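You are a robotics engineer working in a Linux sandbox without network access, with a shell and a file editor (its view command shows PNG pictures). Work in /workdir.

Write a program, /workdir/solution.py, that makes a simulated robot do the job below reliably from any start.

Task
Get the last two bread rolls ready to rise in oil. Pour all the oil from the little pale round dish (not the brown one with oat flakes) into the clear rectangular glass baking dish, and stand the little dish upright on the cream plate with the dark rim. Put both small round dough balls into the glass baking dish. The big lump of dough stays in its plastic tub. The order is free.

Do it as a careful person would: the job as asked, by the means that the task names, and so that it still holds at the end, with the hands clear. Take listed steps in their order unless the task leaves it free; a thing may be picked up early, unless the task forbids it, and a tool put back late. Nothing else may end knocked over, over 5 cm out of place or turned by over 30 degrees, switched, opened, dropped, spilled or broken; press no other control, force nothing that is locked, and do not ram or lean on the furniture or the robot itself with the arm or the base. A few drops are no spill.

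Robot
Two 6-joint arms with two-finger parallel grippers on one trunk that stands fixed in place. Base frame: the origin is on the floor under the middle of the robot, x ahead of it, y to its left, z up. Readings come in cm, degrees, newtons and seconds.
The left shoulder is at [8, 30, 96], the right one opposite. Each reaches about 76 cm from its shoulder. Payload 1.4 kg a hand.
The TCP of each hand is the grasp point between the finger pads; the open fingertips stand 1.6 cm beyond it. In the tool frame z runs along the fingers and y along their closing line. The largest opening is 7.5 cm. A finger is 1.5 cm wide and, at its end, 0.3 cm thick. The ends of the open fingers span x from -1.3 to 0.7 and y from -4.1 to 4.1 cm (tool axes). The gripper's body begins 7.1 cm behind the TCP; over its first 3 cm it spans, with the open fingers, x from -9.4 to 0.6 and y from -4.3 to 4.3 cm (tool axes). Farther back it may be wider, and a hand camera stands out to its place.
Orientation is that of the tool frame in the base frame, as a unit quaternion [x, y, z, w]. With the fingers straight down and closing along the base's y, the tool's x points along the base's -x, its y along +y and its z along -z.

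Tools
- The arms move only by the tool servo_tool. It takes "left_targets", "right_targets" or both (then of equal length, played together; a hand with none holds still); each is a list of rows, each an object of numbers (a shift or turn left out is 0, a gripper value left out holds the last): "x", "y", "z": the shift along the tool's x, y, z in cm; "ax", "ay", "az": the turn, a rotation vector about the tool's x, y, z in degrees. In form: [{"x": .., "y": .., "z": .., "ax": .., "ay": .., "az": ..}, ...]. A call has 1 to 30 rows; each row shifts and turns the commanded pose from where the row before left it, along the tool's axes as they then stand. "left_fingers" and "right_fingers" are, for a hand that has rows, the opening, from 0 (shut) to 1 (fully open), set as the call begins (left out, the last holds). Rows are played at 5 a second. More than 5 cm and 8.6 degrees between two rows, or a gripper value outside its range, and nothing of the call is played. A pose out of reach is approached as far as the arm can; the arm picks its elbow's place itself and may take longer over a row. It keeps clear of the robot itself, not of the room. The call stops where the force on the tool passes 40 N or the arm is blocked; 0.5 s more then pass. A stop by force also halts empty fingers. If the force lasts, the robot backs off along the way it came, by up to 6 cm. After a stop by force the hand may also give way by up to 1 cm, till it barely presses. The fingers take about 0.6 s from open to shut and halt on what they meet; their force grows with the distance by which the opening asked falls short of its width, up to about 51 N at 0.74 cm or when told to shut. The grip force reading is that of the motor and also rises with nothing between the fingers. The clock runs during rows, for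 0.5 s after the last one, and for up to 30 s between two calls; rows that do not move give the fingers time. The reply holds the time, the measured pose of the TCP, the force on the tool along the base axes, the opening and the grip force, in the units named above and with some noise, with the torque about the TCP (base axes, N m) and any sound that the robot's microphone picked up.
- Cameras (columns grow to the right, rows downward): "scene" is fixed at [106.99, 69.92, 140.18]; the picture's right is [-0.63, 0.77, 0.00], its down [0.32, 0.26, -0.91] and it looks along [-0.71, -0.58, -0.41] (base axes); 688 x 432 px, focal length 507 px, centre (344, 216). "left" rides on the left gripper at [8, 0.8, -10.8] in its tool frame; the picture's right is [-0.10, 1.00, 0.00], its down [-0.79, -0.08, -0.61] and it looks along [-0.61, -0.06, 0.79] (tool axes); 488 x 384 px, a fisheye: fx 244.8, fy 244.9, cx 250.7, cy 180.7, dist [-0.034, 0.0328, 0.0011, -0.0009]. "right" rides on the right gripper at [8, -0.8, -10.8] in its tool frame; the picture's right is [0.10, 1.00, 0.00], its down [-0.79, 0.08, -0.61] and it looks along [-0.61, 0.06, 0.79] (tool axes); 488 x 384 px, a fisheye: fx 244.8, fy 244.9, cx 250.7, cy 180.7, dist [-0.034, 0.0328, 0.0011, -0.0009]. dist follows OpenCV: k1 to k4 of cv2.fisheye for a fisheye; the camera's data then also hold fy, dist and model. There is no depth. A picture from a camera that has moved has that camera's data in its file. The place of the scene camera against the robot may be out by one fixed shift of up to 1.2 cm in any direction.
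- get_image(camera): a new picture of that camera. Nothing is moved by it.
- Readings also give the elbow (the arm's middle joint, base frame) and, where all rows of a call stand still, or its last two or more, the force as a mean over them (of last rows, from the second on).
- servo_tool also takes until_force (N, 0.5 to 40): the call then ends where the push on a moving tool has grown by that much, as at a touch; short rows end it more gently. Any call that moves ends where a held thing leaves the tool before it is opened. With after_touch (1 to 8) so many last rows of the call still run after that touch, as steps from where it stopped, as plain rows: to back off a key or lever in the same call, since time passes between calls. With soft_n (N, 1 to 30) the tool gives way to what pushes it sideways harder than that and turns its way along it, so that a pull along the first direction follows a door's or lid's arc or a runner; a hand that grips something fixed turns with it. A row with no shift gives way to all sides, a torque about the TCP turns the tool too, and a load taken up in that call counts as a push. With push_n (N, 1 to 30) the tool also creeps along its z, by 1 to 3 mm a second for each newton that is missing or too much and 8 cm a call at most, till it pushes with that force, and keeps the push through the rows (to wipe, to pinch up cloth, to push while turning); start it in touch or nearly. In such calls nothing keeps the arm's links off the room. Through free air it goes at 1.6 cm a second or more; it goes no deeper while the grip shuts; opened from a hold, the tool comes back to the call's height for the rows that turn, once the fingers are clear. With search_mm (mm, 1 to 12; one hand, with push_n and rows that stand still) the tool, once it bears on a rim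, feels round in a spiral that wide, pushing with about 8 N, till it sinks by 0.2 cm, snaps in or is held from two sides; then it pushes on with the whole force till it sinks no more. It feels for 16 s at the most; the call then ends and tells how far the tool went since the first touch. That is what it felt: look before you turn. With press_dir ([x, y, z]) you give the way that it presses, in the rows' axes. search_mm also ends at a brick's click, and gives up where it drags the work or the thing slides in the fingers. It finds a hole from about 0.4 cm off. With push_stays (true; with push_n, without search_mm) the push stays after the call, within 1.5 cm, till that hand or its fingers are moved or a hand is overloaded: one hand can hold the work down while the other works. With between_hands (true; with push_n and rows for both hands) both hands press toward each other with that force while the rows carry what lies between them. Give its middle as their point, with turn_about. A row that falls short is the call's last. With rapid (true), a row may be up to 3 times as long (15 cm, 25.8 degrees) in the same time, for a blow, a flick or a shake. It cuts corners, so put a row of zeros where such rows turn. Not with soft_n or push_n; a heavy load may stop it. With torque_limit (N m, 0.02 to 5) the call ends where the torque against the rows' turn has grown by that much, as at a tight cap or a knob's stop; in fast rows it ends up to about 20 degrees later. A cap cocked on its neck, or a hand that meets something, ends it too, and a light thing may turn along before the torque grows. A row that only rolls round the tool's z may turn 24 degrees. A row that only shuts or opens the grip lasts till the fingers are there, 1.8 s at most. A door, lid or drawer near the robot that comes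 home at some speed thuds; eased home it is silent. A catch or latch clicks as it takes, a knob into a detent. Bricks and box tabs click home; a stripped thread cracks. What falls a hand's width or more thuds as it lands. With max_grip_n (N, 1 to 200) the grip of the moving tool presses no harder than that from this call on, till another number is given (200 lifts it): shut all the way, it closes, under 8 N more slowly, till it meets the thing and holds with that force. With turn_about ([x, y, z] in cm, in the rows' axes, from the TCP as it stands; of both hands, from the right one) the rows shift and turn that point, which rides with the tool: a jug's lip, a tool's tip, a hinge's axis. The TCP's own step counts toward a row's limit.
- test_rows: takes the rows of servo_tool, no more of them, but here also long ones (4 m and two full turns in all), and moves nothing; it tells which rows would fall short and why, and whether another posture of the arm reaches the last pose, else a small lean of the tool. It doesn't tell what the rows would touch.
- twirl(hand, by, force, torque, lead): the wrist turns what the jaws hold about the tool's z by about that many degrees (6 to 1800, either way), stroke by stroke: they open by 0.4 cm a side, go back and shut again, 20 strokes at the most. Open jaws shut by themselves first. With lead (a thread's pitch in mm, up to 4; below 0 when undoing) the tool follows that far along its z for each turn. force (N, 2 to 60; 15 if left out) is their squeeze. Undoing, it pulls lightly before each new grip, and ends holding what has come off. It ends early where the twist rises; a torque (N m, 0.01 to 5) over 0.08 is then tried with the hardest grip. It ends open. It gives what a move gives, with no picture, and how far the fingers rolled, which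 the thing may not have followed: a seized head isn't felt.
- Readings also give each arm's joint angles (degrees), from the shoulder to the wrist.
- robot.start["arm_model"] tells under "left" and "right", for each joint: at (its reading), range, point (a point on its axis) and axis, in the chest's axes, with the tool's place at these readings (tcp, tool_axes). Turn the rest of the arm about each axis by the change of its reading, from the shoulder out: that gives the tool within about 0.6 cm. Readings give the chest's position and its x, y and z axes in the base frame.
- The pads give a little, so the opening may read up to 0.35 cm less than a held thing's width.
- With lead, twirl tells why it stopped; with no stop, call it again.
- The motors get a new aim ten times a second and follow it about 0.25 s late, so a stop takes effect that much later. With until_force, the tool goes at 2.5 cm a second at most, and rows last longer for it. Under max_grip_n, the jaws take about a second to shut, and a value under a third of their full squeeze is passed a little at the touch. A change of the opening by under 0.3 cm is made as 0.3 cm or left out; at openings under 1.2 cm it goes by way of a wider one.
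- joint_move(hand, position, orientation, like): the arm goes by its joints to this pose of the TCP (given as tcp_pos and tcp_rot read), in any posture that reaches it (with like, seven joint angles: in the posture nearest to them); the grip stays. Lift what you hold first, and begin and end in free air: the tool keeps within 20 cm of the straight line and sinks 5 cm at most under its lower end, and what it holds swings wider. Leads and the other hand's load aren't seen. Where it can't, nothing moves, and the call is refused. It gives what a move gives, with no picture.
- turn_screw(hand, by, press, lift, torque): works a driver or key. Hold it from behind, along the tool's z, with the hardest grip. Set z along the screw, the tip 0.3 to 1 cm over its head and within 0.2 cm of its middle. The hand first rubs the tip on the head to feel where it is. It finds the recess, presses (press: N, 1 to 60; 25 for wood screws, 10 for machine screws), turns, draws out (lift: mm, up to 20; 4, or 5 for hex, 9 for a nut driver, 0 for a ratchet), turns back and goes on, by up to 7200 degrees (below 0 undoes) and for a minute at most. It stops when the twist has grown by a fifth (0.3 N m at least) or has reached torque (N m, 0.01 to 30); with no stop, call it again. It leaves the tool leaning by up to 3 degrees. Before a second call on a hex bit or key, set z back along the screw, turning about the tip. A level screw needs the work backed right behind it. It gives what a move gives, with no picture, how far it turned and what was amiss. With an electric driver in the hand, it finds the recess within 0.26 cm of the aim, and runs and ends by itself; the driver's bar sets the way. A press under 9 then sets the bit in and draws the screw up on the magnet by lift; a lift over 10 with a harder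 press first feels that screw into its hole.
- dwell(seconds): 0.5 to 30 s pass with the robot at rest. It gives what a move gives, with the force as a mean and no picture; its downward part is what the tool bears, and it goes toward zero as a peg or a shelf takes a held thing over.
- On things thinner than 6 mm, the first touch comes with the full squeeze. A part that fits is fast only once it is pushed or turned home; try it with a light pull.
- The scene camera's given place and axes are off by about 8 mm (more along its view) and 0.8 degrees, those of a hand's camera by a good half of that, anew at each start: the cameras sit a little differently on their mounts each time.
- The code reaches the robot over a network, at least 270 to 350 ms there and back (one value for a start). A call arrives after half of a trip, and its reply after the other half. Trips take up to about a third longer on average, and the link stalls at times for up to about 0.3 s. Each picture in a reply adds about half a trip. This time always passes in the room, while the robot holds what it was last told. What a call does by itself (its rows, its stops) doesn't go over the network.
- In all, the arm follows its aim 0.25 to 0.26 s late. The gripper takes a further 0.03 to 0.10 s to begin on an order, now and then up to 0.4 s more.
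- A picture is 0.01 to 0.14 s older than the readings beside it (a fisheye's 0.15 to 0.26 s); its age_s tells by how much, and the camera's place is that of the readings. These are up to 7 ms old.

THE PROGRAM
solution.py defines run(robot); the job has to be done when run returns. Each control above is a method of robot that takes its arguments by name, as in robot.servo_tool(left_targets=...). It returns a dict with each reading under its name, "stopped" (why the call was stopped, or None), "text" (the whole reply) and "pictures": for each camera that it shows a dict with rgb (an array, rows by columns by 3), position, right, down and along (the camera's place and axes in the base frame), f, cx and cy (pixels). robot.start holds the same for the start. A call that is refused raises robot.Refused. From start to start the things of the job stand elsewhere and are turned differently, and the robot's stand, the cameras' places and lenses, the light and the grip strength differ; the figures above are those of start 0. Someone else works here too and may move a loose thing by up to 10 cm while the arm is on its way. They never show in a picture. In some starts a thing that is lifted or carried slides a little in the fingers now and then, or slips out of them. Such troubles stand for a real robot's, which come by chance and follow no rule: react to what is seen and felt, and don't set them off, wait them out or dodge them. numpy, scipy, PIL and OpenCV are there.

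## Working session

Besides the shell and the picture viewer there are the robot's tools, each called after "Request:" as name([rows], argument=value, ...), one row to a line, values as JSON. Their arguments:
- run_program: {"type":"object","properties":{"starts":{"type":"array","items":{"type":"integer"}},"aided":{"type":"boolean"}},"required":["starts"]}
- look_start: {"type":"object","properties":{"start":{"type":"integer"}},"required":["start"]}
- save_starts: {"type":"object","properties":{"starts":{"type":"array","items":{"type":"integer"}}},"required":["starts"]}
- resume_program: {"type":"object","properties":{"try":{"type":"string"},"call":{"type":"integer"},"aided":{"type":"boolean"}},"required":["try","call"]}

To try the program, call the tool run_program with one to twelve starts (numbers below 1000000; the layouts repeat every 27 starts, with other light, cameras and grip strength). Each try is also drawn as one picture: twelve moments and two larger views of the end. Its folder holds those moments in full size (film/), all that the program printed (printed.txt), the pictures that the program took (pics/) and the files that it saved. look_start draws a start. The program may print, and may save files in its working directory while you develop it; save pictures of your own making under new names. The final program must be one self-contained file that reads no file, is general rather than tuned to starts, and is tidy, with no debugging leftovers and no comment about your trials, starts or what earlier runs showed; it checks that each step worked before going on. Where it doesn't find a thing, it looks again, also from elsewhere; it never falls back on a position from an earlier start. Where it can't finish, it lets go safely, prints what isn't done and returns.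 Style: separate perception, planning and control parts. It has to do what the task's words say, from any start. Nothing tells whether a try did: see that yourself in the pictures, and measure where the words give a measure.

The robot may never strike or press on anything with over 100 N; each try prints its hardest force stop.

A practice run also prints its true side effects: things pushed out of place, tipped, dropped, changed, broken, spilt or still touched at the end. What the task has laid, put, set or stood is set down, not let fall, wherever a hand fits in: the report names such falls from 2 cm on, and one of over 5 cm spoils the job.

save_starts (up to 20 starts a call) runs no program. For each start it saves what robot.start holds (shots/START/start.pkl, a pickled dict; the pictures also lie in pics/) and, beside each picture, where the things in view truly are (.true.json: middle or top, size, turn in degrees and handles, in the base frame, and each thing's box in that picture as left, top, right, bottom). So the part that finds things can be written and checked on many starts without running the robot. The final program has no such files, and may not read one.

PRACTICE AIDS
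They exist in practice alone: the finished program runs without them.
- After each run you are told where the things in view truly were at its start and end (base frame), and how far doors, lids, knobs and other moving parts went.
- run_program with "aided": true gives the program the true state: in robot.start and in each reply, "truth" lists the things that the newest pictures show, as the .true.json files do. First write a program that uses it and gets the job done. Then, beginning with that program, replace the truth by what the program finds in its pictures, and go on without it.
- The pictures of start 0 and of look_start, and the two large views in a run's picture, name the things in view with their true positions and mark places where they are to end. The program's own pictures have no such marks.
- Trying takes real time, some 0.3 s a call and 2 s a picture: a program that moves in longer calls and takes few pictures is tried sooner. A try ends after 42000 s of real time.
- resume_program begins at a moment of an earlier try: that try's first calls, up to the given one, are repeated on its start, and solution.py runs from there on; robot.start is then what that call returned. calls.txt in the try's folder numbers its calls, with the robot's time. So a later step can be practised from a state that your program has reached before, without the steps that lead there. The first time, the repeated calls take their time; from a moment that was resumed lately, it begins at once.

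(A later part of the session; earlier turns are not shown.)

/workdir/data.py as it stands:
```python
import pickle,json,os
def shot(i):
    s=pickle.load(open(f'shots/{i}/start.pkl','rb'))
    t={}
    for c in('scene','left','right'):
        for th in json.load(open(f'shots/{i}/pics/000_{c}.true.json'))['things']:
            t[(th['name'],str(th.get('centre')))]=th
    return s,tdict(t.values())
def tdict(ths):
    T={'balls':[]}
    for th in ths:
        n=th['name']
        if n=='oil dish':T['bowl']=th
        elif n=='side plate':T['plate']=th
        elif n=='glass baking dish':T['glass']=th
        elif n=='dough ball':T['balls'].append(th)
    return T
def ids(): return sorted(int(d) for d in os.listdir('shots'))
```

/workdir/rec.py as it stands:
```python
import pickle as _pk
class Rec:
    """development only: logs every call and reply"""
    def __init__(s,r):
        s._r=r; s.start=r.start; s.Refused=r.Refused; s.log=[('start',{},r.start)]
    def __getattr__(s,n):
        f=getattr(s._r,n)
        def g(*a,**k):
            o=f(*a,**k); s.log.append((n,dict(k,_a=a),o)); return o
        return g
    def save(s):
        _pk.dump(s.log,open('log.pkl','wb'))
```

View /workdir/v/a.png

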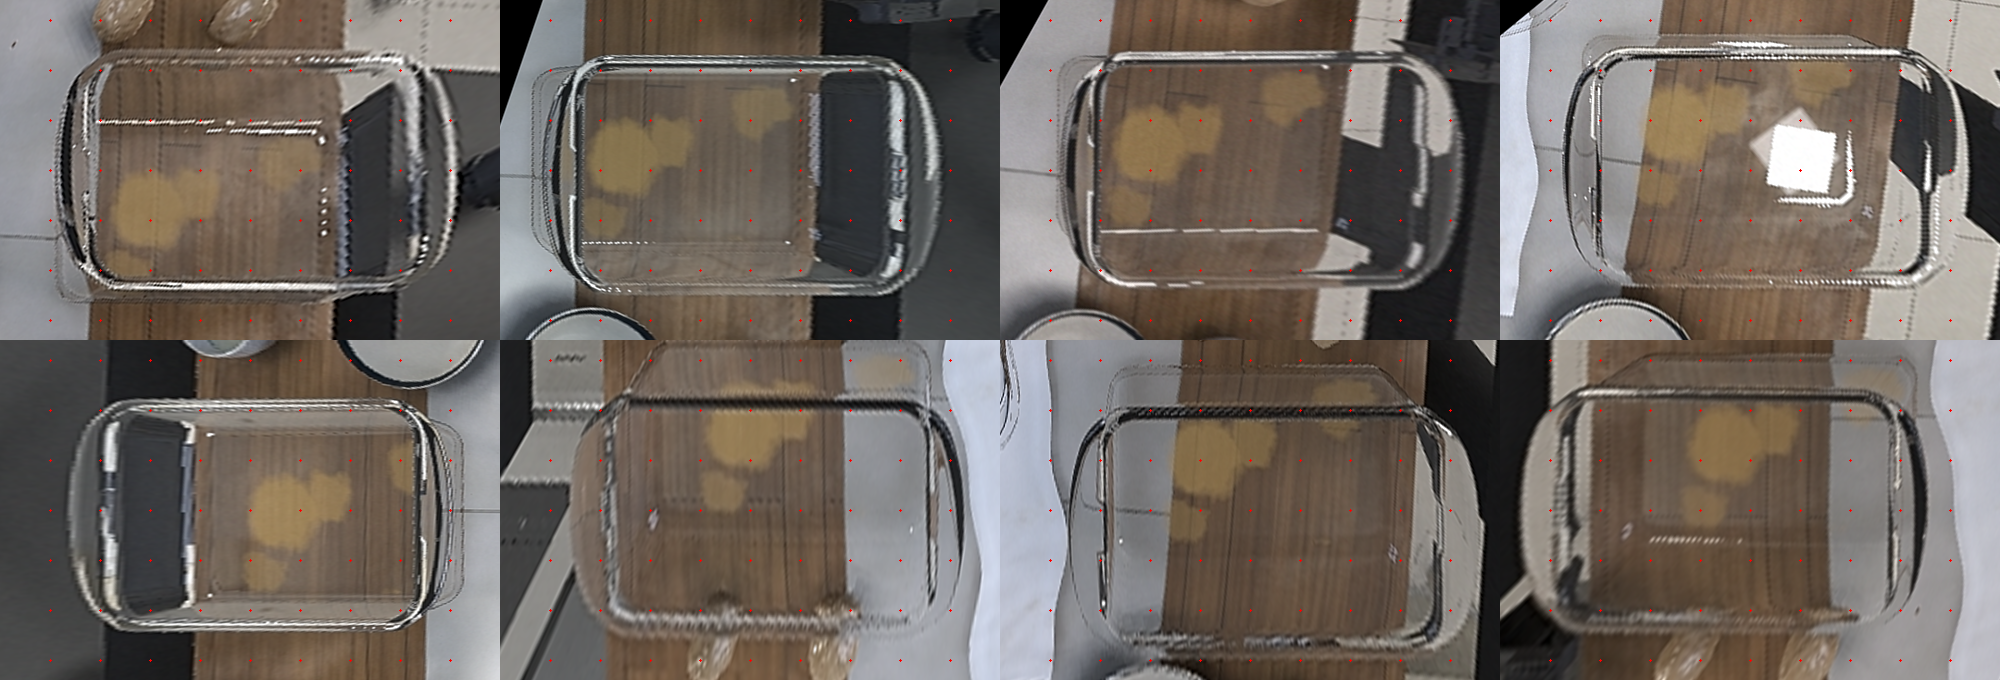

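```bash
mkdir -p /workdir/src; cd /workdir/src; cat > a_geom.py <<'E'
import itertools
from dataclasses import dataclass

import cv2
import numpy as np
from scipy import ndimage, optimize
from scipy.spatial.transform import Rotation

WORKTOP = 90.0
BOWL_RADIUS, BOWL_HEIGHT, BOWL_WALL, BOWL_SLOPE = 4.2, 3.0, 0.3, 20.0
PLATE_RADIUS, PLATE_HEIGHT, PLATE_FLOOR = 8.9, 1.9, 0.6
GLASS_RIM, GLASS_CORNER, GLASS_HANDLE = np.array([16.3, 11.2]), 4.0, 19.7
GLASS_HEIGHT, GLASS_FLOOR = 5.5, 0.5
BALL_RADIUS, BALL_MIDDLE = 2.4, 1.9
FULL_OPENING = 7.5
UP = np.array([0.0, 0.0, 1.0])


def rot(vector):
    return Rotation.from_rotvec(np.asarray(vector, float), degrees=True).as_matrix()


def rotvec(matrix):
    return Rotation.from_matrix(matrix).as_rotvec(degrees=True)


def pose(position=(0, 0, 0), axes=np.eye(3)):
    position, axes = np.asarray(position, float), np.asarray(axes, float)
    result = np.zeros(np.broadcast_shapes(position.shape[:-1], axes.shape[:-2]) + (4, 4))
    result[..., :3, :3], result[..., :3, 3], result[..., 3, 3] = axes, position, 1
    return result


def shifted(frame, shift):
    return pose(frame[..., :3, 3] + shift, frame[..., :3, :3])


def apply(frame, points):
    return np.asarray(points, float) @ np.swapaxes(frame[..., :3, :3], -1, -2) + frame[..., None, :3, 3]


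def inverse(frame):
    return np.linalg.inv(frame)


def unit(vector):
    return vector / np.linalg.norm(vector, axis=-1, keepdims=True)


def distance(a, b):
    return float(np.hypot(a[0] - b[0], a[1] - b[1]))


def tool_axes(heading, tilt, roll=0.0):
    """Fingers down, tilted toward the heading and rolled about themselves."""
    angles = np.stack(np.broadcast_arrays(heading, 180 - np.asarray(tilt, float), roll), -1)
    return Rotation.from_euler("ZYZ", angles, degrees=True).as_matrix()


def rounded_box_distance(points, half, corner):
    q = np.abs(points) - (np.asarray(half) - corner)
    return np.linalg.norm(np.maximum(q, 0), axis=-1) + np.minimum(q.max(-1), 0) - corner
E
cat > c_plan.py <<'E'


class Kinematics:
    """Joint model of one arm, for whole batches of poses."""
    STRAIGHT_ELBOW = 20.0

    def __init__(self, start, hand):
        model = start["arm_model"][hand]
        chest = np.array(start["chest position"])
        used = np.linalg.norm(model["axis"], axis=1) > 0.5
        self.home = np.array(model["at"])[used]
        self.limits = np.array(model["range"])[used]
        self.limits[2, 0] = self.STRAIGHT_ELBOW
        self.points = np.array(model["point"])[used] + chest
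        self.axes = unit(np.array(model["axis"])[used])
        self.tool = pose(model["tcp"] + chest, rot(rotvec(np.array(model["tool_axes"]).T)))
        self.base = self.points[0, :2]

    def heading(self, position):
        position = np.asarray(position)
        return np.degrees(np.arctan2(position[..., 1] - self.base[1], position[..., 0] - self.base[0]))

    def forward(self, joints):
        frame = np.tile(np.eye(4), (len(joints), 1, 1))
        points, axes = [], []
        for point, axis, angle in zip(self.points, self.axes, (joints - self.home).T):
            points.append(frame[:, :3, :3] @ point + frame[:, :3, 3])
            axes.append(frame[:, :3, :3] @ axis)
            turn = rot(angle[:, None] * axis)
            frame = frame @ pose(point - turn @ point, turn)
        return frame @ self.tool, np.stack(points, 1), np.stack(axes, 1)

    def solve(self, poses):
        joints = np.tile([0.0, 30, 85, 30, 90, 0], (len(poses), 1))
        joints[:, 0] = self.heading(poses[:, :3, 3]) * self.axes[0, 2]
        for _ in range(18):
            now, points, axes = self.forward(joints)
            turn = np.radians(rotvec(poses[:, :3, :3] @ now[:, :3, :3].transpose(0, 2, 1)))
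            error = np.concatenate([poses[:, :3, 3] - now[:, :3, 3], 20 * turn], 1)
            jacobian = np.concatenate([np.cross(axes, now[:, None, :3, 3] - points), 20 * axes], 2)
            normal = jacobian @ jacobian.transpose(0, 2, 1) + np.eye(6)
            step = np.degrees(np.linalg.solve(normal, jacobian @ error[..., None])[..., 0])
            step *= 30 / np.maximum(30, np.abs(step).max(1, keepdims=True))
            joints = np.clip(joints + step, self.limits[:, 0] - 5, self.limits[:, 1] + 5)
        return joints, np.linalg.norm(error, axis=1)

    def margin(self, poses):
        """Degrees left to the nearest joint limit; negative when out of reach."""
        poses = np.asarray(poses)
        joints, error = self.solve(poses.reshape(-1, 4, 4))
        left = np.minimum(joints - self.limits[:, 0], self.limits[:, 1] - joints).min(1)
        return np.where(error < 0.1, left, -10 - error).reshape(poses.shape[:-2])


def hand_points(opening):
    """Points on the fingers, the gripper's body and the camera, in the tool frame."""
    sections = np.array([[1.6, -0.7, 0.4, 0.3], [0, -1.3, 0.7, 0.6], [-2, -3.0, 0.8, 1.2],
                         [-4.5, -5.5, 1.0, 2.2], [-6, -9.4, 1.0, 2.6], [-7.1, -9.4, 1.0, 2.6]])
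    points = []
    for z in np.linspace(1.6, -7.1, 9):
        back, front, thick = (np.interp(-z, -sections[:, 0], column) for column in sections[:, 1:].T)
        points += itertools.product(np.linspace(back, front, 3),
                                    [s * (opening / 2 + t) for s in (-1, 1) for t in (0, thick)], [z])
    points += itertools.product([-9.4, -4.4, 0.6], [-4.3, 0, 4.3], [-7.1, -10.1])
    points += itertools.product([-7.4, -1.4], [-3, 3], [-13, -16, -20])
    points += itertools.product([2, 4, 6], [0], [-11.7])
    points += [(8.7 + x, y, -11.7 + z) for x, z in ((1.5, 0), (-1.5, 0), (0, 1.5), (0, -1.5)) for y in (-1.9, 1.9)]
    return np.array(points)


def glass_frame(glass):
    return pose([glass[0], glass[1], WORKTOP], rot([0, 0, glass[2]]))


def glass_clearance(points, glass):
    """Distance of points from the glass dish's wall and handles."""
    local = apply(inverse(glass_frame(glass)), points)
    height = local[..., 2]
    outward = rounded_box_distance(local[..., :2], GLASS_RIM, GLASS_CORNER)
    beyond = rounded_box_distance(local[..., :2], (GLASS_HANDLE, GLASS_RIM[1] + 0.7), 7.0)
    inner = -0.7 - 1.4 * np.clip(1 - height / GLASS_HEIGHT, 0, 1)
    sideways = np.maximum(inner - outward, np.minimum(outward - 0.7 + 9 * (beyond < outward - 0.7) * 0, beyond))
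    return np.hypot(np.maximum(sideways, 0), np.maximum(height - GLASS_HEIGHT, 0)) + np.minimum(
        np.maximum(sideways, height - GLASS_HEIGHT), 0)


def column_clearance(points, place, radius, height):
    sideways = np.linalg.norm(points[..., :2] - place[:2], axis=-1) - radius
    return np.maximum(sideways, points[..., 2] - WORKTOP - height)


def bowl_grip(side):
    """Tool pose in the bowl's frame (rim centre, x ahead) that pinches its wall on the given side."""
    slope, lean = np.radians(BOWL_SLOPE), np.radians(PINCH_LEAN)
    across = np.array([0, np.cos(slope), -side * np.sin(slope)])
    down_wall = np.array([0, -side * np.sin(slope), -np.cos(slope)])
    along = np.cos(lean) * down_wall + np.sin(lean) * np.array([1.0, 0, 0])
    position = np.array([-0.6, side * (BOWL_RADIUS - BOWL_WALL / 2), 0]) + (PINCH_DEPTH - 1.4) * down_wall
    return pose(position, np.column_stack([np.cross(across, along), across, along]))


PINCH_LEAN, PINCH_DEPTH = 45.0, 1.3


def bowl_points():
    angle = np.linspace(0, 2 * np.pi, 16, endpoint=False)
    rings = [(BOWL_RADIUS, 0), (3.4, -2), (2.2, -BOWL_HEIGHT)]
    return np.concatenate([np.column_stack([r * np.cos(angle), r * np.sin(angle), 0 * angle + z]) for r, z in rings])


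def pour_poses(lip_place, heading, direction, tilts, in_bowl):
    """Tool poses that tip the bowl over a fixed point of its rim, as low as the glass rim allows."""
    lip = BOWL_RADIUS * rot([0, 0, direction])[:, 0]
    axes = rot([0, 0, heading]) @ rot(np.outer(tilts, np.cross(UP, unit(lip))))
    bowl = pose(np.array([*lip_place, 0]) - axes @ lip, axes)
    carried = np.concatenate([bowl_points(), apply(in_bowl, hand_points(0.5))])
    lowest = apply(bowl, carried)[..., 2].min(1)
    return shifted(bowl, np.outer(WORKTOP + GLASS_HEIGHT + 2.0 - lowest, UP)) @ in_bowl


POUR_TILT = 112.0


def plan_pour(kinematics, glass, in_bowl, side):
    tilts = np.linspace(0, POUR_TILT, 6)
    options, room = [], []
    for x, y in itertools.product(np.arange(-10, 10.1, 2.5), np.arange(-5, 5.1, 2.5)):
        lip_place = apply(glass_frame(glass), [[x, y, 0]])[0, :2]
        for swing, direction in itertools.product((-15, 0, 15), (110, 125, 140)):
            heading = kinematics.heading(lip_place) + side * (15 + swing)
            options.append((lip_place, heading, -side * direction))
            toward = rot([0, 0, heading - side * direction - glass[2]])[:2, 0]
            wetted = np.array([x, y]) + np.outer([-2, 3], toward)
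            room.append(-rounded_box_distance(wetted, GLASS_RIM, GLASS_CORNER).max())
    margin = kinematics.margin([pour_poses(*option, tilts, in_bowl) for option in options]).min(1)
    score = np.where(margin > 2, np.minimum(room, 9) + 0.2 * np.minimum(margin, 12), -99)
    best = int(np.argmax(score))
    print('pour', options[best], 'room', room[best], 'margin', margin[best])
    return options[best]


def plan_ball_pick(kinematics, ball, glass, others):
    middle = np.array([ball[0], ball[1], WORKTOP + BALL_MIDDLE])
    grid = np.array(list(itertools.product((-30, -15, 0, 15, 30), np.arange(5, 56, 5), np.arange(-90, 91, 15))), float)
    axes = tool_axes(kinematics.heading(middle) + grid[:, 0], grid[:, 1], grid[:, 2])
    points = hand_points(BALL_OPENING)
    poses = pose(middle, axes)
    lift = np.maximum(0, WORKTOP + 0.6 - apply(poses, points[points[:, 2] > -7.2])[..., 2].min(1))
    poses = shifted(poses, -axes[:, :, 2] * (lift / -axes[:, 2, 2])[:, None])
    placed = apply(poses, points)
    room = glass_clearance(placed, glass).min(1)
    for other in others:
        room = np.minimum(room, column_clearance(placed, other, BALL_RADIUS, 4.5).min(1))
    room = np.minimum(room, placed[:, points[:, 2] < -7.2, 2].min(1) - WORKTOP + 0.8)
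    margin = kinematics.margin(poses)
    score = (2 * np.minimum(room, 2.0) - 3 * lift + 0.15 * np.minimum(margin, 15)
             - 0.01 * np.abs(grid[:, 0]) - 0.02 * np.abs(grid[:, 1] - 20) - 0.005 * np.abs(grid[:, 2]))
    score[margin < 3] = -99
    best = int(np.argmax(score))
    print('ball pick', grid[best], 'room %.1f lift %.1f margin %.1f' % (room[best], lift[best], margin[best]))
    return poses[best]


BALL_OPENING = 6.8


def plan_ball_place(kinematics, glass, in_tool, held_axes, others):
    spots = np.array(list(itertools.product(np.arange(-10, 10.1, 2.5), (-3, 0, 3), [GLASS_FLOOR + BALL_MIDDLE])))
    grid = np.array(list(itertools.product(range(len(spots)), np.arange(10, 46, 5), np.arange(-90, 91, 30))))
    places = apply(glass_frame(glass), spots)[grid[:, 0]]
    axes = tool_axes(kinematics.heading(places), grid[:, 1], grid[:, 2])
    poses = pose(places - axes @ in_tool, axes)
    points = hand_points(BALL_OPENING - 0.5)
    placed = apply(poses, points)
    lift = np.maximum(0, WORKTOP + GLASS_FLOOR + 0.4 - placed[..., 2].min(1))
    room = glass_clearance(placed, glass).min(1)
    for other in others:
        room = np.minimum(room, column_clearance(placed, other, BALL_RADIUS, 5).min(1))
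        room = np.minimum(room, np.linalg.norm(places[:, :2] - other[:2], axis=1) - 2 * BALL_RADIUS)
    tipped = np.degrees(np.arccos(np.clip(axes[:, 2] @ held_axes[2], -1, 1)))
    margin = kinematics.margin(poses)
    score = 2 * np.minimum(room, 3.0) - 3 * lift + 0.15 * np.minimum(margin, 15) - 0.03 * tipped
    score += 0.1 * np.linalg.norm(places[:, :2] - kinematics.base, axis=1) * (not others)
    score[margin < 3] = -99
    best = int(np.argmax(score))
    print('ball place', places[best], grid[best], 'room %.1f lift %.1f margin %.1f tipped %.0f' % (room[best], lift[best], margin[best], tipped[best]))
    return poses[best]


def reachable_near(kinematics, goal, need=5.0):
    """The goal, tilted outward about the TCP as little as is needed to reach it."""
    axis = rot([0, 0, kinematics.heading(goal[:3, 3])]) @ np.array([0, -1.0, 0])
    options = pose(goal[:3, 3], rot(np.outer(np.arange(0, 41, 2.0), axis)) @ goal[:3, :3])
    margin = kinematics.margin(options)
    return options[np.argmax(np.minimum(margin, need))]


def eased_path(waypoints, speed, turn_speed):
    """Poses at the row rate along straight legs, starting and ending gently."""
    legs = [max(np.linalg.norm(b[:3, 3] - a[:3, 3]) / speed,
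                np.linalg.norm(rotvec(a[:3, :3].T @ b[:3, :3])) / turn_speed, 1e-6)
            for a, b in zip(waypoints, waypoints[1:])]
    knots = np.concatenate([[0], np.cumsum(legs)])
    count = int(np.ceil(knots[-1] * 5 * np.pi / 2)) + 1
    path = []
    for time in knots[-1] * (1 - np.cos(np.linspace(0, np.pi, count + 1)[1:])) / 2:
        leg = min(np.searchsorted(knots, time, "right") - 1, len(legs) - 1)
        a, b, part = waypoints[leg], waypoints[leg + 1], (time - knots[leg]) / legs[leg]
        path.append(pose(a[:3, 3] + part * (b[:3, 3] - a[:3, 3]),
                         a[:3, :3] @ rot(part * rotvec(a[:3, :3].T @ b[:3, :3]))))
    return path
E
cat > d_ctrl.py <<'E'


class Arm:
    def __init__(self, robot, hand):
        self.robot, self.hand = robot, hand
        self.side = 1 if hand == "left" else -1
        self.kinematics = Kinematics(robot.start, hand)
        self.read(robot.start)

    def read(self, reply):
        self.pose = pose(reply[self.hand + "_tcp_pos"], Rotation.from_quat(reply[self.hand + "_tcp_rot"]).as_matrix())
        self.opening = reply[self.hand + "_gripper_width"]
        self.stopped = reply["stopped"]
        self.reply = reply

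    def play(self, path, opening=None, **options):
        rows, last = [], self.pose
        for goal in path:
            step = inverse(last) @ goal
            rows.append(dict(zip(("x", "y", "z", "ax", "ay", "az"), map(float, [*step[:3, 3], *rotvec(step[:3, :3])]))))
            last = goal
        if opening is not None:
            options[self.hand + "_fingers"] = float(opening / FULL_OPENING)
        for first in range(0, len(rows), 30):
            self.read(self.robot.servo_tool(**{self.hand + "_targets": rows[first:first + 30]}, **options))
            if self.stopped:
                break
        r = self.reply
        print('  %s t=%.1f goal %s err %s %s open %.2f F %s grip %s %s' % (self.hand, r['time_s'], last[:3, 3], self.pose[:3, 3] - last[:3, 3], rotvec(self.pose[:3, :3] @ last[:3, :3].T), self.opening, r[self.hand + '_wrist_force'], r[self.hand + '_grasp_force'], self.stopped or ''))
        return not self.stopped

    def move(self, *waypoints, speed=18.0, turn_speed=38.0, **options):
        return self.play(eased_path([self.pose, *waypoints], speed, turn_speed), **options)

    def settle(self, goal, tolerance=0.2):
        for _ in range(2):
            if np.linalg.norm(goal[:3, 3] - self.pose[:3, 3]) > tolerance:
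                self.move(goal, speed=4.0)

    def grip(self, opening, rows=4, **options):
        self.play([self.pose] * rows, opening, **options)
E
cat > e_aided.py <<'E'


np.set_printoptions(precision=2, suppress=True, linewidth=200)


def run(robot):
    robot = Rec(robot)
    try:
        go(robot)
    finally:
        robot.save()


def go(robot):
    L, R = Arm(robot, 'left'), Arm(robot, 'right')
    T = {}

    def pic(*cams):
        for c in cams:
            r = robot.get_image(camera=c)
            balls = []
            for t in r['truth']:
                if t['name'] == 'dough ball':
                    balls.append(t)
                else:
                    T[t['name']] = t
            if len(balls) == 2:
                T['balls'] = balls
        b = T['oil dish']
        print('   truth bowl', b['centre'], b['tilt'], b['foot_top_z'], 'balls', [(t['centre'], t['top_z']) for t in T['balls']], 'glass', T['glass baking dish']['centre'], 'plate', T['side plate']['centre'])

    def glass():
        g = T['glass baking dish']
        return np.array([*g['centre'][:2], (g['yaw'] + 90) % 180 - 90])

    def look_from(arm, target, back, height, tilt):
        h = arm.kinematics.heading(target)
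        p = np.array([*target[:2], WORKTOP + height]) - back * rot([0, 0, h])[:, 0]
        return reachable_near(arm.kinematics, pose(p, tool_axes(h, tilt)))

    pic('scene')
    for a in L, R:
        if a.pose[2, 3] < 99:
            a.move(shifted(a.pose, (99 - a.pose[2, 3]) * UP))
    g = glass()
    L.move(look_from(L, g[:2] + [0, 8], 18, 25, 25))
    pic('left')
    L.move(reachable_near(L.kinematics, pose([30, 48, 112], tool_axes(10, 20))))
    bowl = np.array(T['oil dish']['centre'])
    R.move(look_from(R, bowl, 5, 20, 20))
    pic('right', 'scene')
    bowl = np.array(T['oil dish']['centre'])
    G = bowl_grip(-1)
    B = pose([*bowl[:2], 93], rot([0, 0, R.kinematics.heading(bowl) - 18]))
    up_wall = B[:3, :3] @ [0, -np.sin(np.radians(20)), np.cos(np.radians(20))]
    print('joints', R.kinematics.solve(np.array([B @ G]))[0])
    R.move(shifted(B @ G, 9 * up_wall))
    pic('right')
    R.move(shifted(B @ G, 4 * up_wall), opening=2.6)
    pic('right')
    bowl = np.array(T['oil dish']['centre'])
    B[:2, 3] = bowl[:2]
    R.move(shifted(B @ G, 3 * up_wall), B @ G, speed=5)
    R.settle(B @ G)
    pic('right')
    R.grip(0, 6)
    pic('right')
    R.move(shifted(R.pose, 2 * UP), speed=4)
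    pic('right')
    R.move(shifted(B @ G, 8 * UP), speed=6)
    pic('right', 'scene')
    option = plan_pour(R.kinematics, glass(), G, -1)
    path = pour_poses(*option, np.linspace(0, POUR_TILT, 57)[0:], G)
    R.move(path[0], speed=10)
    pic('right', 'scene')
    R.play(path[1:29])
    pic('right', 'scene', 'left')
    R.play(path[29:])
    pic('right', 'scene', 'left')
    robot.dwell(seconds=5)
    pic('right')
    R.play(path[-2::-3])
    plate = np.array(T['side plate']['centre'])
    P = pose([*plate[:2], 93.6], rot([0, 0, R.kinematics.heading(plate) - 18]))
    print('plate margin', R.kinematics.margin([P @ G]))
    R.move(reachable_near(R.kinematics, shifted(P @ G, 8 * UP)))
    pic('right', 'scene')
    R.move(reachable_near(R.kinematics, shifted(P @ G, 2 * UP)))
    pic('right')
    R.move(P @ G, speed=3)
    pic('right')
    R.grip(2.6)
    up_wall = P[:3, :3] @ [0, -np.sin(np.radians(20)), np.cos(np.radians(20))]
    R.move(reachable_near(R.kinematics, shifted(P @ G, 3.5 * up_wall)), speed=6)
    pic('right')
    R.move(look_from(R, plate, 18, 20, 20), opening=7.5)
    pic('right', 'scene')
    R.move(reachable_near(R.kinematics, pose([32, -32, 110], tool_axes(0, 20))))

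    done = []
    for k in range(2):
        balls = sorted([np.array(t['centre']) for t in T['balls']], key=lambda b: b[0])
        balls = [b for b in balls if abs(b[1] - glass()[1]) > 12]
        ball = balls[0]
        P = plan_ball_pick(L.kinematics, ball, glass(), balls[1:])
        L.move(reachable_near(L.kinematics, shifted(P, 8 * UP - 3 * P[:3, 2])))
        pic('left')
        L.move(reachable_near(L.kinematics, shifted(P, 3 * UP - 2 * P[:3, 2])), opening=BALL_OPENING)
        pic('left')
        L.move(P, speed=6)
        L.settle(P)
        pic('left')
        L.grip(0, 10, max_grip_n=4)
        pic('left')
        held = L.pose[:3, :3]
        in_tool = apply(inverse(L.pose), [[*ball[:2], WORKTOP + BALL_MIDDLE]])[0]
        L.move(reachable_near(L.kinematics, shifted(P, 8 * UP)), speed=10)
        pic('left')
        Q = plan_ball_place(L.kinematics, glass(), in_tool, held, done)
        L.move(reachable_near(L.kinematics, shifted(Q, 7.5 * UP)))
        pic('left')
        L.move(Q, speed=8)
        pic('left')
        L.grip(BALL_OPENING - 0.5)
        L.move(reachable_near(L.kinematics, shifted(Q, 8 * UP)), speed=10)
        done.append(Q[:3, 3])
        L.move(look_from(L, glass()[:2] + [0, 8], 18, 25, 25), opening=7.5)
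        pic('left', 'scene')
E
cd ..; cat src/a_geom.py src/c_plan.py src/d_ctrl.py rec.py src/e_aided.py > solution.py
python3 - <<'E'
import time
from solution import *
from data import *
for i in range(27):
    s,T=shot(i); KL,KR=Kinematics(s,'left'),Kinematics(s,'right')
    g=T['glass']; g=np.array([*g['centre'][:2],(g['yaw']+90)%180-90]); G=bowl_grip(-1)
    if i not in (0,2,3,5,14,16,17,18,19): continue
    print('==',i,g); t=time.time()
    b=np.array(T['bowl']['centre']); p=np.array(T['plate']['centre'])
    print('bowl',KR.solve(np.array([pose([*b[:2],93],rot([0,0,KR.heading(b)-18]))@G])),'plate',KR.solve(np.array([pose([*p[:2],93.6],rot([0,0,KR.heading(p)-18]))@G])))
    o=plan_pour(KR,g,G,-1)
    balls=sorted([np.array(t['centre']) for t in T['balls']],key=lambda b:b[0]); done=[]
    for k in range(2):
        P=plan_ball_pick(KL,balls[k],g,balls[k+1:]); Q=plan_ball_place(KL,g,np.zeros(3),P[:3,:3],done); done.append(Q[:3,3])
    print(time.time()-t)
E
```

```text
== 0 [51. 30.  0.]
bowl (array([[ 43.76,  16.26, 109.16,   6.62,  82.79,  20.78]]), array([0.])) plate (array([[27.81, 42.96, 66.94, 21.97, 84.38, 22.22]]), array([0.]))
pour (array([41., 25.]), np.float64(57.5186996622973), 110) room 3.3709002160039354 margin -28.161969494213466
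ball pick [-30.  50.   0.] room 2.4 lift 0.0 margin 55.8
ball place [61.  30.  92.4] [25 45  0] room 3.0 lift 0.0 margin 63.0 tipped 5
ball pick [-15.  50.   0.] room 2.4 lift 0.0 margin 72.2
ball place [51.  30.  92.4] [13 25  0] room 3.5 lift 0.1 margin 44.8 tipped 25
0.7095482349395752
== 2 [53.5 29.2 -5. ]
bowl (array([[ 28.69,  19.18, 105.29,   7.55,  83.01,  20.97]]), array([0.])) plate (array([[21.72, 47.69, 58.72, 25.46, 84.52, 22.34]]), array([0.]))
pour (array([43.1 , 25.09]), np.float64(56.03579711389753), 110) room 3.336642346343254 margin -31.267005838262225
ball pick [ 30.   5. -45.] room 2.1 lift 0.5 margin 15.1
ball place [63.46 28.33 92.4 ] [25 35  0] room 2.9 lift 0.0 margin 30.6 tipped 32
ball pick [-30.  55.   0.] room 0.5 lift 0.0 margin 58.7
ball place [53.5 29.2 92.4] [13 25  0] room 3.5 lift 0.1 margin 41.8 tipped 30
0.7029907703399658
== 3 [46.2 20.5 -3. ]
bowl (array([[ 13.35, -17.01, 142.08,   7.63,  78.47,  16.78]]), array([0.])) plate (array([[18.71, 30.9 , 86.72, 14.32, 83.82, 21.71]]), array([0.]))
pour (array([41.21, 20.76]), np.float64(40.24830682606716), 110) room 8.62110307413447 margin 18.248712001494766
ball pick [-30.  50.   0.] room 2.4 lift 0.0 margin 46.9
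ball place [53.69 20.11 92.4 ] [22 45  0] room 4.1 lift 0.0 margin 72.0 tipped 5
ball pick [ 0. 45.  0.] room 2.0 lift 0.1 margin 74.8
ball place [41.21 20.76 92.4 ] [ 7 20  0] room 3.5 lift 0.1 margin 43.9 tipped 25
0.6976611614227295
== 5 [51.8 26.5 14. ]
bowl (array([[ 27.03,  16.79, 108.44,   6.82,  82.83,  20.81]]), array([0.])) plate (array([[21.73, 47.66, 58.71, 25.5 , 84.53, 22.35]]), array([0.]))
pour (array([43.31, 19.23]), np.float64(37.83904006807165), 110) room 4.222095586487452 margin 18.229534056229298
ball pick [-15.  50.   0.] room 2.4 lift 0.0 margin 56.7
ball place [59.08 28.31 92.4 ] [22 45  0] room 3.6 lift 0.0 margin 69.6 tipped 5
ball pick [-30.  55.   0.] room 0.8 lift 0.0 margin 58.7
ball place [44.52 24.69 92.4 ] [ 4 20  0] room 3.5 lift 0.1 margin 42.4 tipped 35
0.7058577537536621
== 14 [56. 30.  0.]
bowl (array([[ 33.38,  18.37, 106.4 ,   7.26,  82.95,  20.92]]), array([0.])) plate (array([[25.85, 56.75, 42.19, 32.92, 84.75, 22.54]]), array([0.]))
pour (array([46., 25.]), np.float64(53.9726266148964), 110) room 3.416610303234247 margin -35.28897450177392
ball pick [-15.  45.   0.] room 2.1 lift 0.1 margin 67.7
ball place [66.  30.  92.4] [25 45  0] room 3.0 lift 0.0 margin 42.1 tipped 0
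ball pick [-15.  50.   0.] room 2.4 lift 0.0 margin 55.6
ball place [56.  30.  92.4] [13 25  0] room 3.5 lift 0.1 margin 37.9 tipped 25
0.6727004051208496
== 16 [52.7 29.3  0. ]
bowl (array([[ 27.12,  16.08, 109.39,   6.58,  82.77,  20.76]]), array([0.])) plate (array([[21.74, 47.73, 58.61, 25.54, 84.53, 22.36]]), array([0.]))
pour (array([42.7, 24.3]), np.float64(55.943884452133794), 110) room 3.3898250328498083 margin -29.216741352032315
ball pick [ 30.   5. -45.] room 3.0 lift 0.5 margin 15.1
ball place [62.7 29.3 92.4] [25 30  0] room 3.1 lift 0.1 margin 18.8 tipped 27
ball pick [-30.  50.   0.] room 0.3 lift 0.0 margin 54.9
ball place [52.7 29.3 92.4] [13 25  0] room 3.5 lift 0.1 margin 42.8 tipped 25
0.6719481945037842
== 17 [63.8 17.9 -8. ]
bowl (array([[  8.18,  17.31, 107.75,   6.98,  82.87,  20.86]]), array([0.])) plate (array([[11.05, 74.41, 15.  , 47.82, 85.11, 22.98]]), array([5.39]))
pour (array([53.2 , 14.34]), np.float64(13.222357281187364), 125) room 3.8063955687052626 margin 7.589272945052265
ball pick [ 30.  20. -30.] room 2.1 lift 1.0 margin 21.5
ball place [68.75 17.2  92.4 ] [19 45  0] room 4.5 lift 0.0 margin 12.9 tipped 29
ball pick [-15.  50.   0.] room 1.3 lift 0.0 margin 19.5
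ball place [56.37 18.94 92.4 ] [ 4 20  0] room 3.5 lift 0.1 margin 22.8 tipped 30
0.671755313873291
== 18 [62.1 13.1  2. ]
bowl (array([[ 19.29,  16.93, 108.27,   6.84,  82.83,  20.82]]), array([0.])) plate (array([[11.05, 74.48, 15.  , 47.9 , 85.1 , 22.97]]), array([5.51]))
pour (array([54.69, 10.34]), np.float64(9.647752530677735), 110) room 6.928365714886442 margin 6.148929323231215
ball pick [ 0. 50.  0.] room 2.4 lift 0.0 margin 75.1
ball place [67.1  13.27 92.4 ] [19 45  0] room 3.5 lift 0.0 margin 20.2 tipped 5
ball pick [ 0. 50.  0.] room 2.4 lift 0.0 margin 24.2
ball place [54.6  12.84 92.4 ] [ 4 20  0] room 3.5 lift 0.1 margin 22.8 tipped 30
0.6742582321166992
== 19 [51.3  2.7 -1. ]
bowl (array([[  5.18,  -7.1 , 134.58,   4.93,  80.1 ,  18.32]]), array([0.])) plate (array([[ 2.71, 31.07, 86.47, 14.4 , 83.83, 21.72]]), array([0.]))
pour (array([56.3 ,  2.61]), np.float64(17.93427673179739), 110) room 8.866397993446792 margin 14.688937995173276
ball pick [ 0. 50.  0.] room 2.4 lift 0.0 margin 48.7
ball place [58.75 -0.43 92.4 ] [21 45  0] room 2.7 lift 0.0 margin 37.2 tipped 5
ball pick [ 0. 50.  0.] room 2.4 lift 0.0 margin 71.4
ball place [48.8   2.74 92.4 ] [10 25  0] room 3.0 lift 0.1 margin 36.4 tipped 25
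0.6765189170837402
```

```bash
cd /workdir; python3 - <<'E'
import time, solution as S, io, contextlib
from solution import *
from data import *
def pour(K,g,G,side):
    tilts=np.linspace(0,112,6); opts=[];room=[]
    for x,y in itertools.product(np.arange(-10,10.1,2.5),np.arange(-5,5.1,2.5)):
        lp=apply(glass_frame(g),[[x,y,0]])[0,:2]
        for sw,d in itertools.product((0,15,30,45),(95,110,125,140,155)):
            h=K.heading(lp)+side*sw; opts.append((lp,h,-side*d,sw))
            tw=rot([0,0,h-side*d-g[2]])[:2,0]
            room.append(-rounded_box_distance(np.array([x,y])+np.outer([-2,3],tw),GLASS_RIM,GLASS_CORNER).max())
    m=K.margin([pour_poses(*o[:3],tilts,G) for o in opts]).min(1)
    sc=np.where(m>4,np.minimum(room,9)+0.1*np.minimum(m,12),-99); b=np.argmax(sc)
    return '%4.1f/%3.0f(%2d,%4d)'%(room[b] if m[b]>4 else -1,m[b],opts[b][3],opts[b][2])
S.PINCH_LEAN=50
for i in range(27):
    s,T=shot(i); g=T['glass']; g=np.array([*g['centre'][:2],(g['yaw']+90)%180-90])
    b=np.array(T['bowl']['centre']); p=np.array(T['plate']['centre']); out=f'{i:2d}'
    for h in('left','right'):
        K=Kinematics(s,h)
        mg=lambda c,z,side:max(K.margin([pose([*c[:2],z],rot([0,0,K.heading(c)+side*o]))@bowl_grip(side) for o in(18,28,38)]))
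        out+=' || %s bowl %3.0f %3.0f plate %3.0f '%(h[0],mg(b,93,1),mg(b,100.5,1),mg(p,93.6,1))+pour(K,g,bowl_grip(1),1)+' '+pour(K,g,bowl_grip(-1),-1)
    print(out)
E
```

```text
 0 || l bowl  32  46 plate  76  8.2/ 13(15, -95)  8.2/ 16(15,  95) || r bowl  60  72 plate  60  5.0/  9(45,-125)  5.2/ 11(30, 125)
 1 || l bowl  77  65 plate  53  8.3/ 19( 0, -95)  8.3/ 12(15,  95) || r bowl  48  60 plate  53  4.8/ 11(30,-125)  5.0/ 11(30, 125)
 2 || l bowl  61  73 plate  53  8.3/ 13(15, -95)  8.2/ 14( 0,  95) || r bowl  64  73 plate  53  4.5/ 12(30,-125)  4.0/ 10(30, 110)
 3 || l bowl  70  72 plate  60  8.3/ 12( 0, -95)  8.4/ 13(15,  95) || r bowl  28  43 plate  76  9.4/ 18(15, -95)  9.1/ 18(15,  95)
 4 || l bowl  77  68 plate  24  8.5/ 18( 0, -95)  8.6/ 13(15,  95) || r bowl  32  46 plate  68  9.5/ 18(15, -95)  9.2/ 21(15, 110)
 5 || l bowl  64  73 plate  53  8.5/ 15( 0, -95)  8.6/ 12(15,  95) || r bowl  61  73 plate  53  7.6/  6(30,-125)  7.3/  9(45, 125)
 6 || l bowl  76  70 plate  42  8.3/ 16( 0, -95)  8.3/ 12(15,  95) || r bowl  41  54 plate  62  9.3/ 11(30,-125)  9.1/ 10(30, 110)
 7 || l bowl  70  71 plate  24  8.4/ 18( 0, -95)  8.5/ 13(15,  95) || r bowl  38  51 plate  69  9.1/ 18( 0, -95)  9.4/ 19(15, 110)
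 8 || l bowl  70  72 plate  69  8.3/ 14( 0, -95)  8.3/ 12(15,  95) || r bowl  37  51 plate  69  7.3/ 10(30,-110)  7.6/ 11(30, 125)
 9 || l bowl  61  73 plate  69  8.3/ 13( 0, -95)  8.3/ 13(15,  95) || r bowl  45  58 plate  70  9.3/ 12(30,-125)  9.1/  9(30, 110)
10 || l bowl  63  50 plate -28  8.6/ 11( 0,-110)  8.4/ 14(15,  95) || r bowl  58  70 plate  56  9.6/ 18(15, -95)  9.4/ 19(15, 110)
11 || l bowl  71  71 plate  42  8.3/ 20( 0, -95)  8.4/ 13(15,  95) || r bowl  37  50 plate  62  9.6/  5(45,-125)  8.8/  5(45, 125)
12 || l bowl  72  71 plate  24  8.4/ 21( 0, -95)  8.6/ 13(15,  95) || r bowl  40  53 plate  68  8.9/ 21(15,-110)  9.0/ 21(15, 110)
13 || l bowl  74  70 plate  24  8.4/ 21( 0, -95)  8.6/ 13(15,  95) || r bowl  41  54 plate  68  8.9/ 21(15,-110)  9.0/ 21(15, 110)
14 || l bowl  51  63 plate  62  8.2/ 13(15, -95)  8.2/ 13(15,  95) || r bowl  63  73 plate  42 -1.0/-27( 0, -95) -1.0/-27( 0,  95)
15 || l bowl  72  71 plate  24  8.4/ 21( 0, -95)  8.6/ 13(15,  95) || r bowl  38  52 plate  68  8.9/ 21(15,-110)  9.0/ 21(15, 110)
16 || l bowl  63  73 plate  53  8.2/ 16(15, -95)  8.3/ 13(15,  95) || r bowl  60  72 plate  53  4.9/  9(45,-125)  4.8/  9(45, 125)
17 || l bowl  43  23 plate -32  8.5/ 12( 0,-110)  8.3/ 15(15,  95) || r bowl  61  73 plate  23  4.7/ 11(30,-110)  5.0/ 12(30, 125)
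18 || l bowl  76  64 plate -32  8.9/ 11( 0,-110)  8.6/ 16(15,  95) || r bowl  61  73 plate  23  9.2/  9(45,-125)  9.0/  8(30, 125)
19 || l bowl  65  52 plate -26  8.8/ 22( 0, -95)  9.0/ 14(15,  95) || r bowl  35  49 plate  76  9.3/ 15(15, -95)  9.1/ 22( 0,  95)
20 || l bowl  77  69 plate  41  8.4/ 17( 0, -95)  8.5/ 12(15,  95) || r bowl  34  48 plate  62  9.5/  9(45,-125)  9.0/  9(30, 125)
21 || l bowl  59  71 plate  53  8.3/ 19( 0, -95)  8.3/ 13(15,  95) || r bowl  50  63 plate  53  4.8/ 11(30,-125)  5.0/ 11(30, 125)
22 || l bowl  70  72 plate  42  8.4/ 13( 0, -95)  8.4/ 13(15,  95) || r bowl  48  61 plate  62  9.1/ 11(30,-125)  8.9/ 11(30, 125)
23 || l bowl  64  73 plate  53  8.3/ 18( 0, -95)  8.4/ 13(15,  95) || r bowl  56  68 plate  53  7.1/  9(30,-110)  6.9/  9(30, 110)
24 || l bowl  75  70 plate  53  8.3/ 19( 0, -95)  8.3/ 13(15,  95) || r bowl  51  64 plate  53  4.8/ 11(30,-125)  5.0/ 11(30, 125)
25 || l bowl  58  70 plate  42  8.3/ 20( 0, -95)  8.4/ 13(15,  95) || r bowl  61  73 plate  62  9.6/  4(45,-125)  8.8/  4(45, 125)
26 || l bowl  64  73 plate  53  8.3/ 16( 0, -95)  8.4/ 12(15,  95) || r bowl  45  57 plate  53  7.1/ 10(30,-110)  7.5/  6(30, 125)
```

```bash
cd /workdir; sed -i 's/PINCH_LEAN, PINCH_DEPTH = 45.0, 1.3/PINCH_LEAN, PINCH_DEPTH = 50.0, 1.3/; s/ - 3 \* lift + 0.15 \* np.minimum(margin, 15)$/ - 3 * np.maximum(lift - 0.4, 0) + 0.15 * np.minimum(margin, 15)/' src/c_plan.py; cat src/a_geom.py src/c_plan.py src/d_ctrl.py rec.py src/e_aided.py > solution.py
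```

```text
(no output)
```

Request:
run_program(starts=[4], aided=true)

```text
start 4: the program ran to its end; ended at 167 s after 90 calls; force stops 0; side effects: none; picture: runs/004_start4/film.png
truly, at the start (base frame, cm): oil dish middle [39.4, -14.9, 91.5], turned -123.0 degrees; glass baking dish middle [52.6, 15.8, 92.7], turned 2.0 degrees; side plate middle [62.0, -10.0, 90.9], turned -90.0 degrees; dough ball middle [60.9, 36.1, 91.5]; glass dish top [52.6, 15.8, 90.5], turned 2.0 degrees; dough ball middle [48.0, 35.9, 91.5]; right bench cupboard drawer middle [60.0, -35.0, 77.9], slid to 0.0 (shut 0.0, open 47.5); middle bench cupboard drawer middle [60.0, 25.0, 77.9], slid to 0.0 (shut 0.0, open 47.5)
truly, at the end (base frame, cm): oil dish middle [62.0, -9.6, 91.9], turned -127.0 degrees; glass baking dish middle [52.6, 15.8, 92.7], turned 2.0 degrees; side plate middle [62.0, -10.0, 90.9], turned -90.0 degrees; dough ball middle [45.9, 18.7, 91.6]; glass dish top [52.6, 15.8, 90.5], turned 2.0 degrees; dough ball middle [60.5, 15.9, 92.4]; right bench cupboard drawer middle [60.0, -35.0, 77.9], slid to 0.0 (shut 0.0, open 47.5); middle bench cupboard drawer middle [60.0, 25.0, 77.9], slid to 0.0 (shut 0.0, open 47.5)
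truly, parts that move: right bench cupboard drawer slides from 0 (shut) to 475 (open) mm: 0 at the start, 0 to 0 on the way, 0 at the end; middle bench cupboard drawer slides from 0 (shut) to 475 (open) mm: 0 at the start, 0 to 0 on the way, 0 at the end; kitchen scale tare button slides from 0 (shut) to 2 (open) mm: -0 at the start, -0 to -0 on the way, -0 at the end
6, 15.8, 92.7] plate [62.0, -10.0, 90.9]
  left t=135.8 goal [59.74 35.97 96.92] err [-0.09  0.07  0.23] [-0.24 -0.2   0.37] open 6.79 F [0.3, -0.1, 2.3] grip 0.0 
   truth bowl [62.0, -9.6, 91.9] 0 [90.4, 93.4] balls [([60.9, 36.1, 91.5], 93.4), ([60.5, 15.9, 92.4], 94.8)] glass [52.6, 15.8, 92.7] plate [62.0, -10.0, 90.9]
  left t=139.1 goal [60.74 36.08 92.19] err [-0.03  0.06  0.27] [ 0.26 -0.17  0.27] open 6.79 F [-3.8, -0.4, 0.3] grip 0.0 
  left t=140.5 goal [60.74 36.08 92.19] err [-0.08  0.1  -0.07] [0.11 0.07 0.34] open 6.79 F [1.6, 0.2, 2.1] grip 0.1 
   truth bowl [62.0, -9.6, 91.9] 0 [90.4, 93.4] balls [([60.9, 36.1, 91.5], 93.4), ([60.5, 15.9, 92.4], 94.8)] glass [52.6, 15.8, 92.7] plate [62.0, -10.0, 90.9]
  left t=145.8 goal [60.66 36.18 92.12] err [ 0.04  0.01 -0.5 ] [-0.04  0.33 -0.36] open 2.72 F [-0.8, -0.5, -0.6] grip 4.4 
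   truth bowl [62.0, -9.6, 91.9] 0 [90.4, 93.4] balls [([60.9, 36.1, 91.8], 93.9), ([60.5, 15.9, 92.4], 94.8)] glass [52.6, 15.8, 92.7] plate [62.0, -10.0, 90.9]
  left t=148.9 goal [ 60.74  36.08 100.19] err [-0.03  0.11 -0.96] [-0.2   1.29 -0.01] open 2.34 F [-5.5, -1.7, -3.6] grip 2.9 
   truth bowl [62.0, -9.6, 91.9] 0 [90.4, 93.4] balls [([60.9, 36.1, 99.3], 101.5), ([60.5, 15.9, 92.4], 94.8)] glass [52.6, 15.8, 92.7] plate [62.0, -10.0, 90.9]
ball place [45.1  15.54 92.4 ] [ 4 20  0] room 3.3 lift 0.4 margin 40.9 tipped 10
  left t=153.1 goal [44.92 15.72 99.66] err [ 0.32  0.02 -0.33] [ 0.01 -0.25  0.08] open 1.98 F [4.1, -0.8, 0.4] grip 2.4 
   truth bowl [62.0, -9.6, 91.9] 0 [90.4, 93.4] balls [([45.5, 15.5, 99.3], 101.7), ([60.5, 15.9, 92.4], 94.8)] glass [52.6, 15.8, 92.7] plate [62.0, -10.0, 90.9]
  left t=156.4 goal [44.92 15.72 92.16] err [-0.19  0.02  0.59] [ 0.03 -0.14  0.08] open 1.66 F [5.3, -1.8, 2.4] grip 5.0 
   truth bowl [62.0, -9.6, 91.9] 0 [90.4, 93.4] balls [([45.0, 15.6, 92.7], 95.3), ([60.5, 15.9, 92.4], 94.8)] glass [52.6, 15.8, 92.7] plate [62.0, -10.0, 90.9]
  left t=159.8 goal [44.73 15.74 92.75] err [ 0.    0.05 -0.01] [-0.07  0.13 -0.13] open 6.28 F [-0.6, -0.1, 0.2] grip 0.1 
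  left t=162.1 goal [ 44.92  15.72 100.16] err [ 0.03 -0.04  0.1 ] [-0.16 -0.58  0.05] open 6.28 F [-4.0, 1.5, -2.7] grip 0.0 
  left t=165.3 goal [ 34.76  26.18 115.  ] err [ 0.22 -0.28 -0.35] [0.73 0.59 0.02] open 7.47 F [-2.5, -1.5, -7.3] grip 0.0 
   truth bowl [62.0, -9.6, 91.9] 0 [90.4, 93.4] balls [([45.9, 18.7, 91.6], 92.8), ([60.5, 15.9, 92.4], 94.8)] glass [52.6, 15.8, 92.7] plate [62.0, -10.0, 90.9]
```

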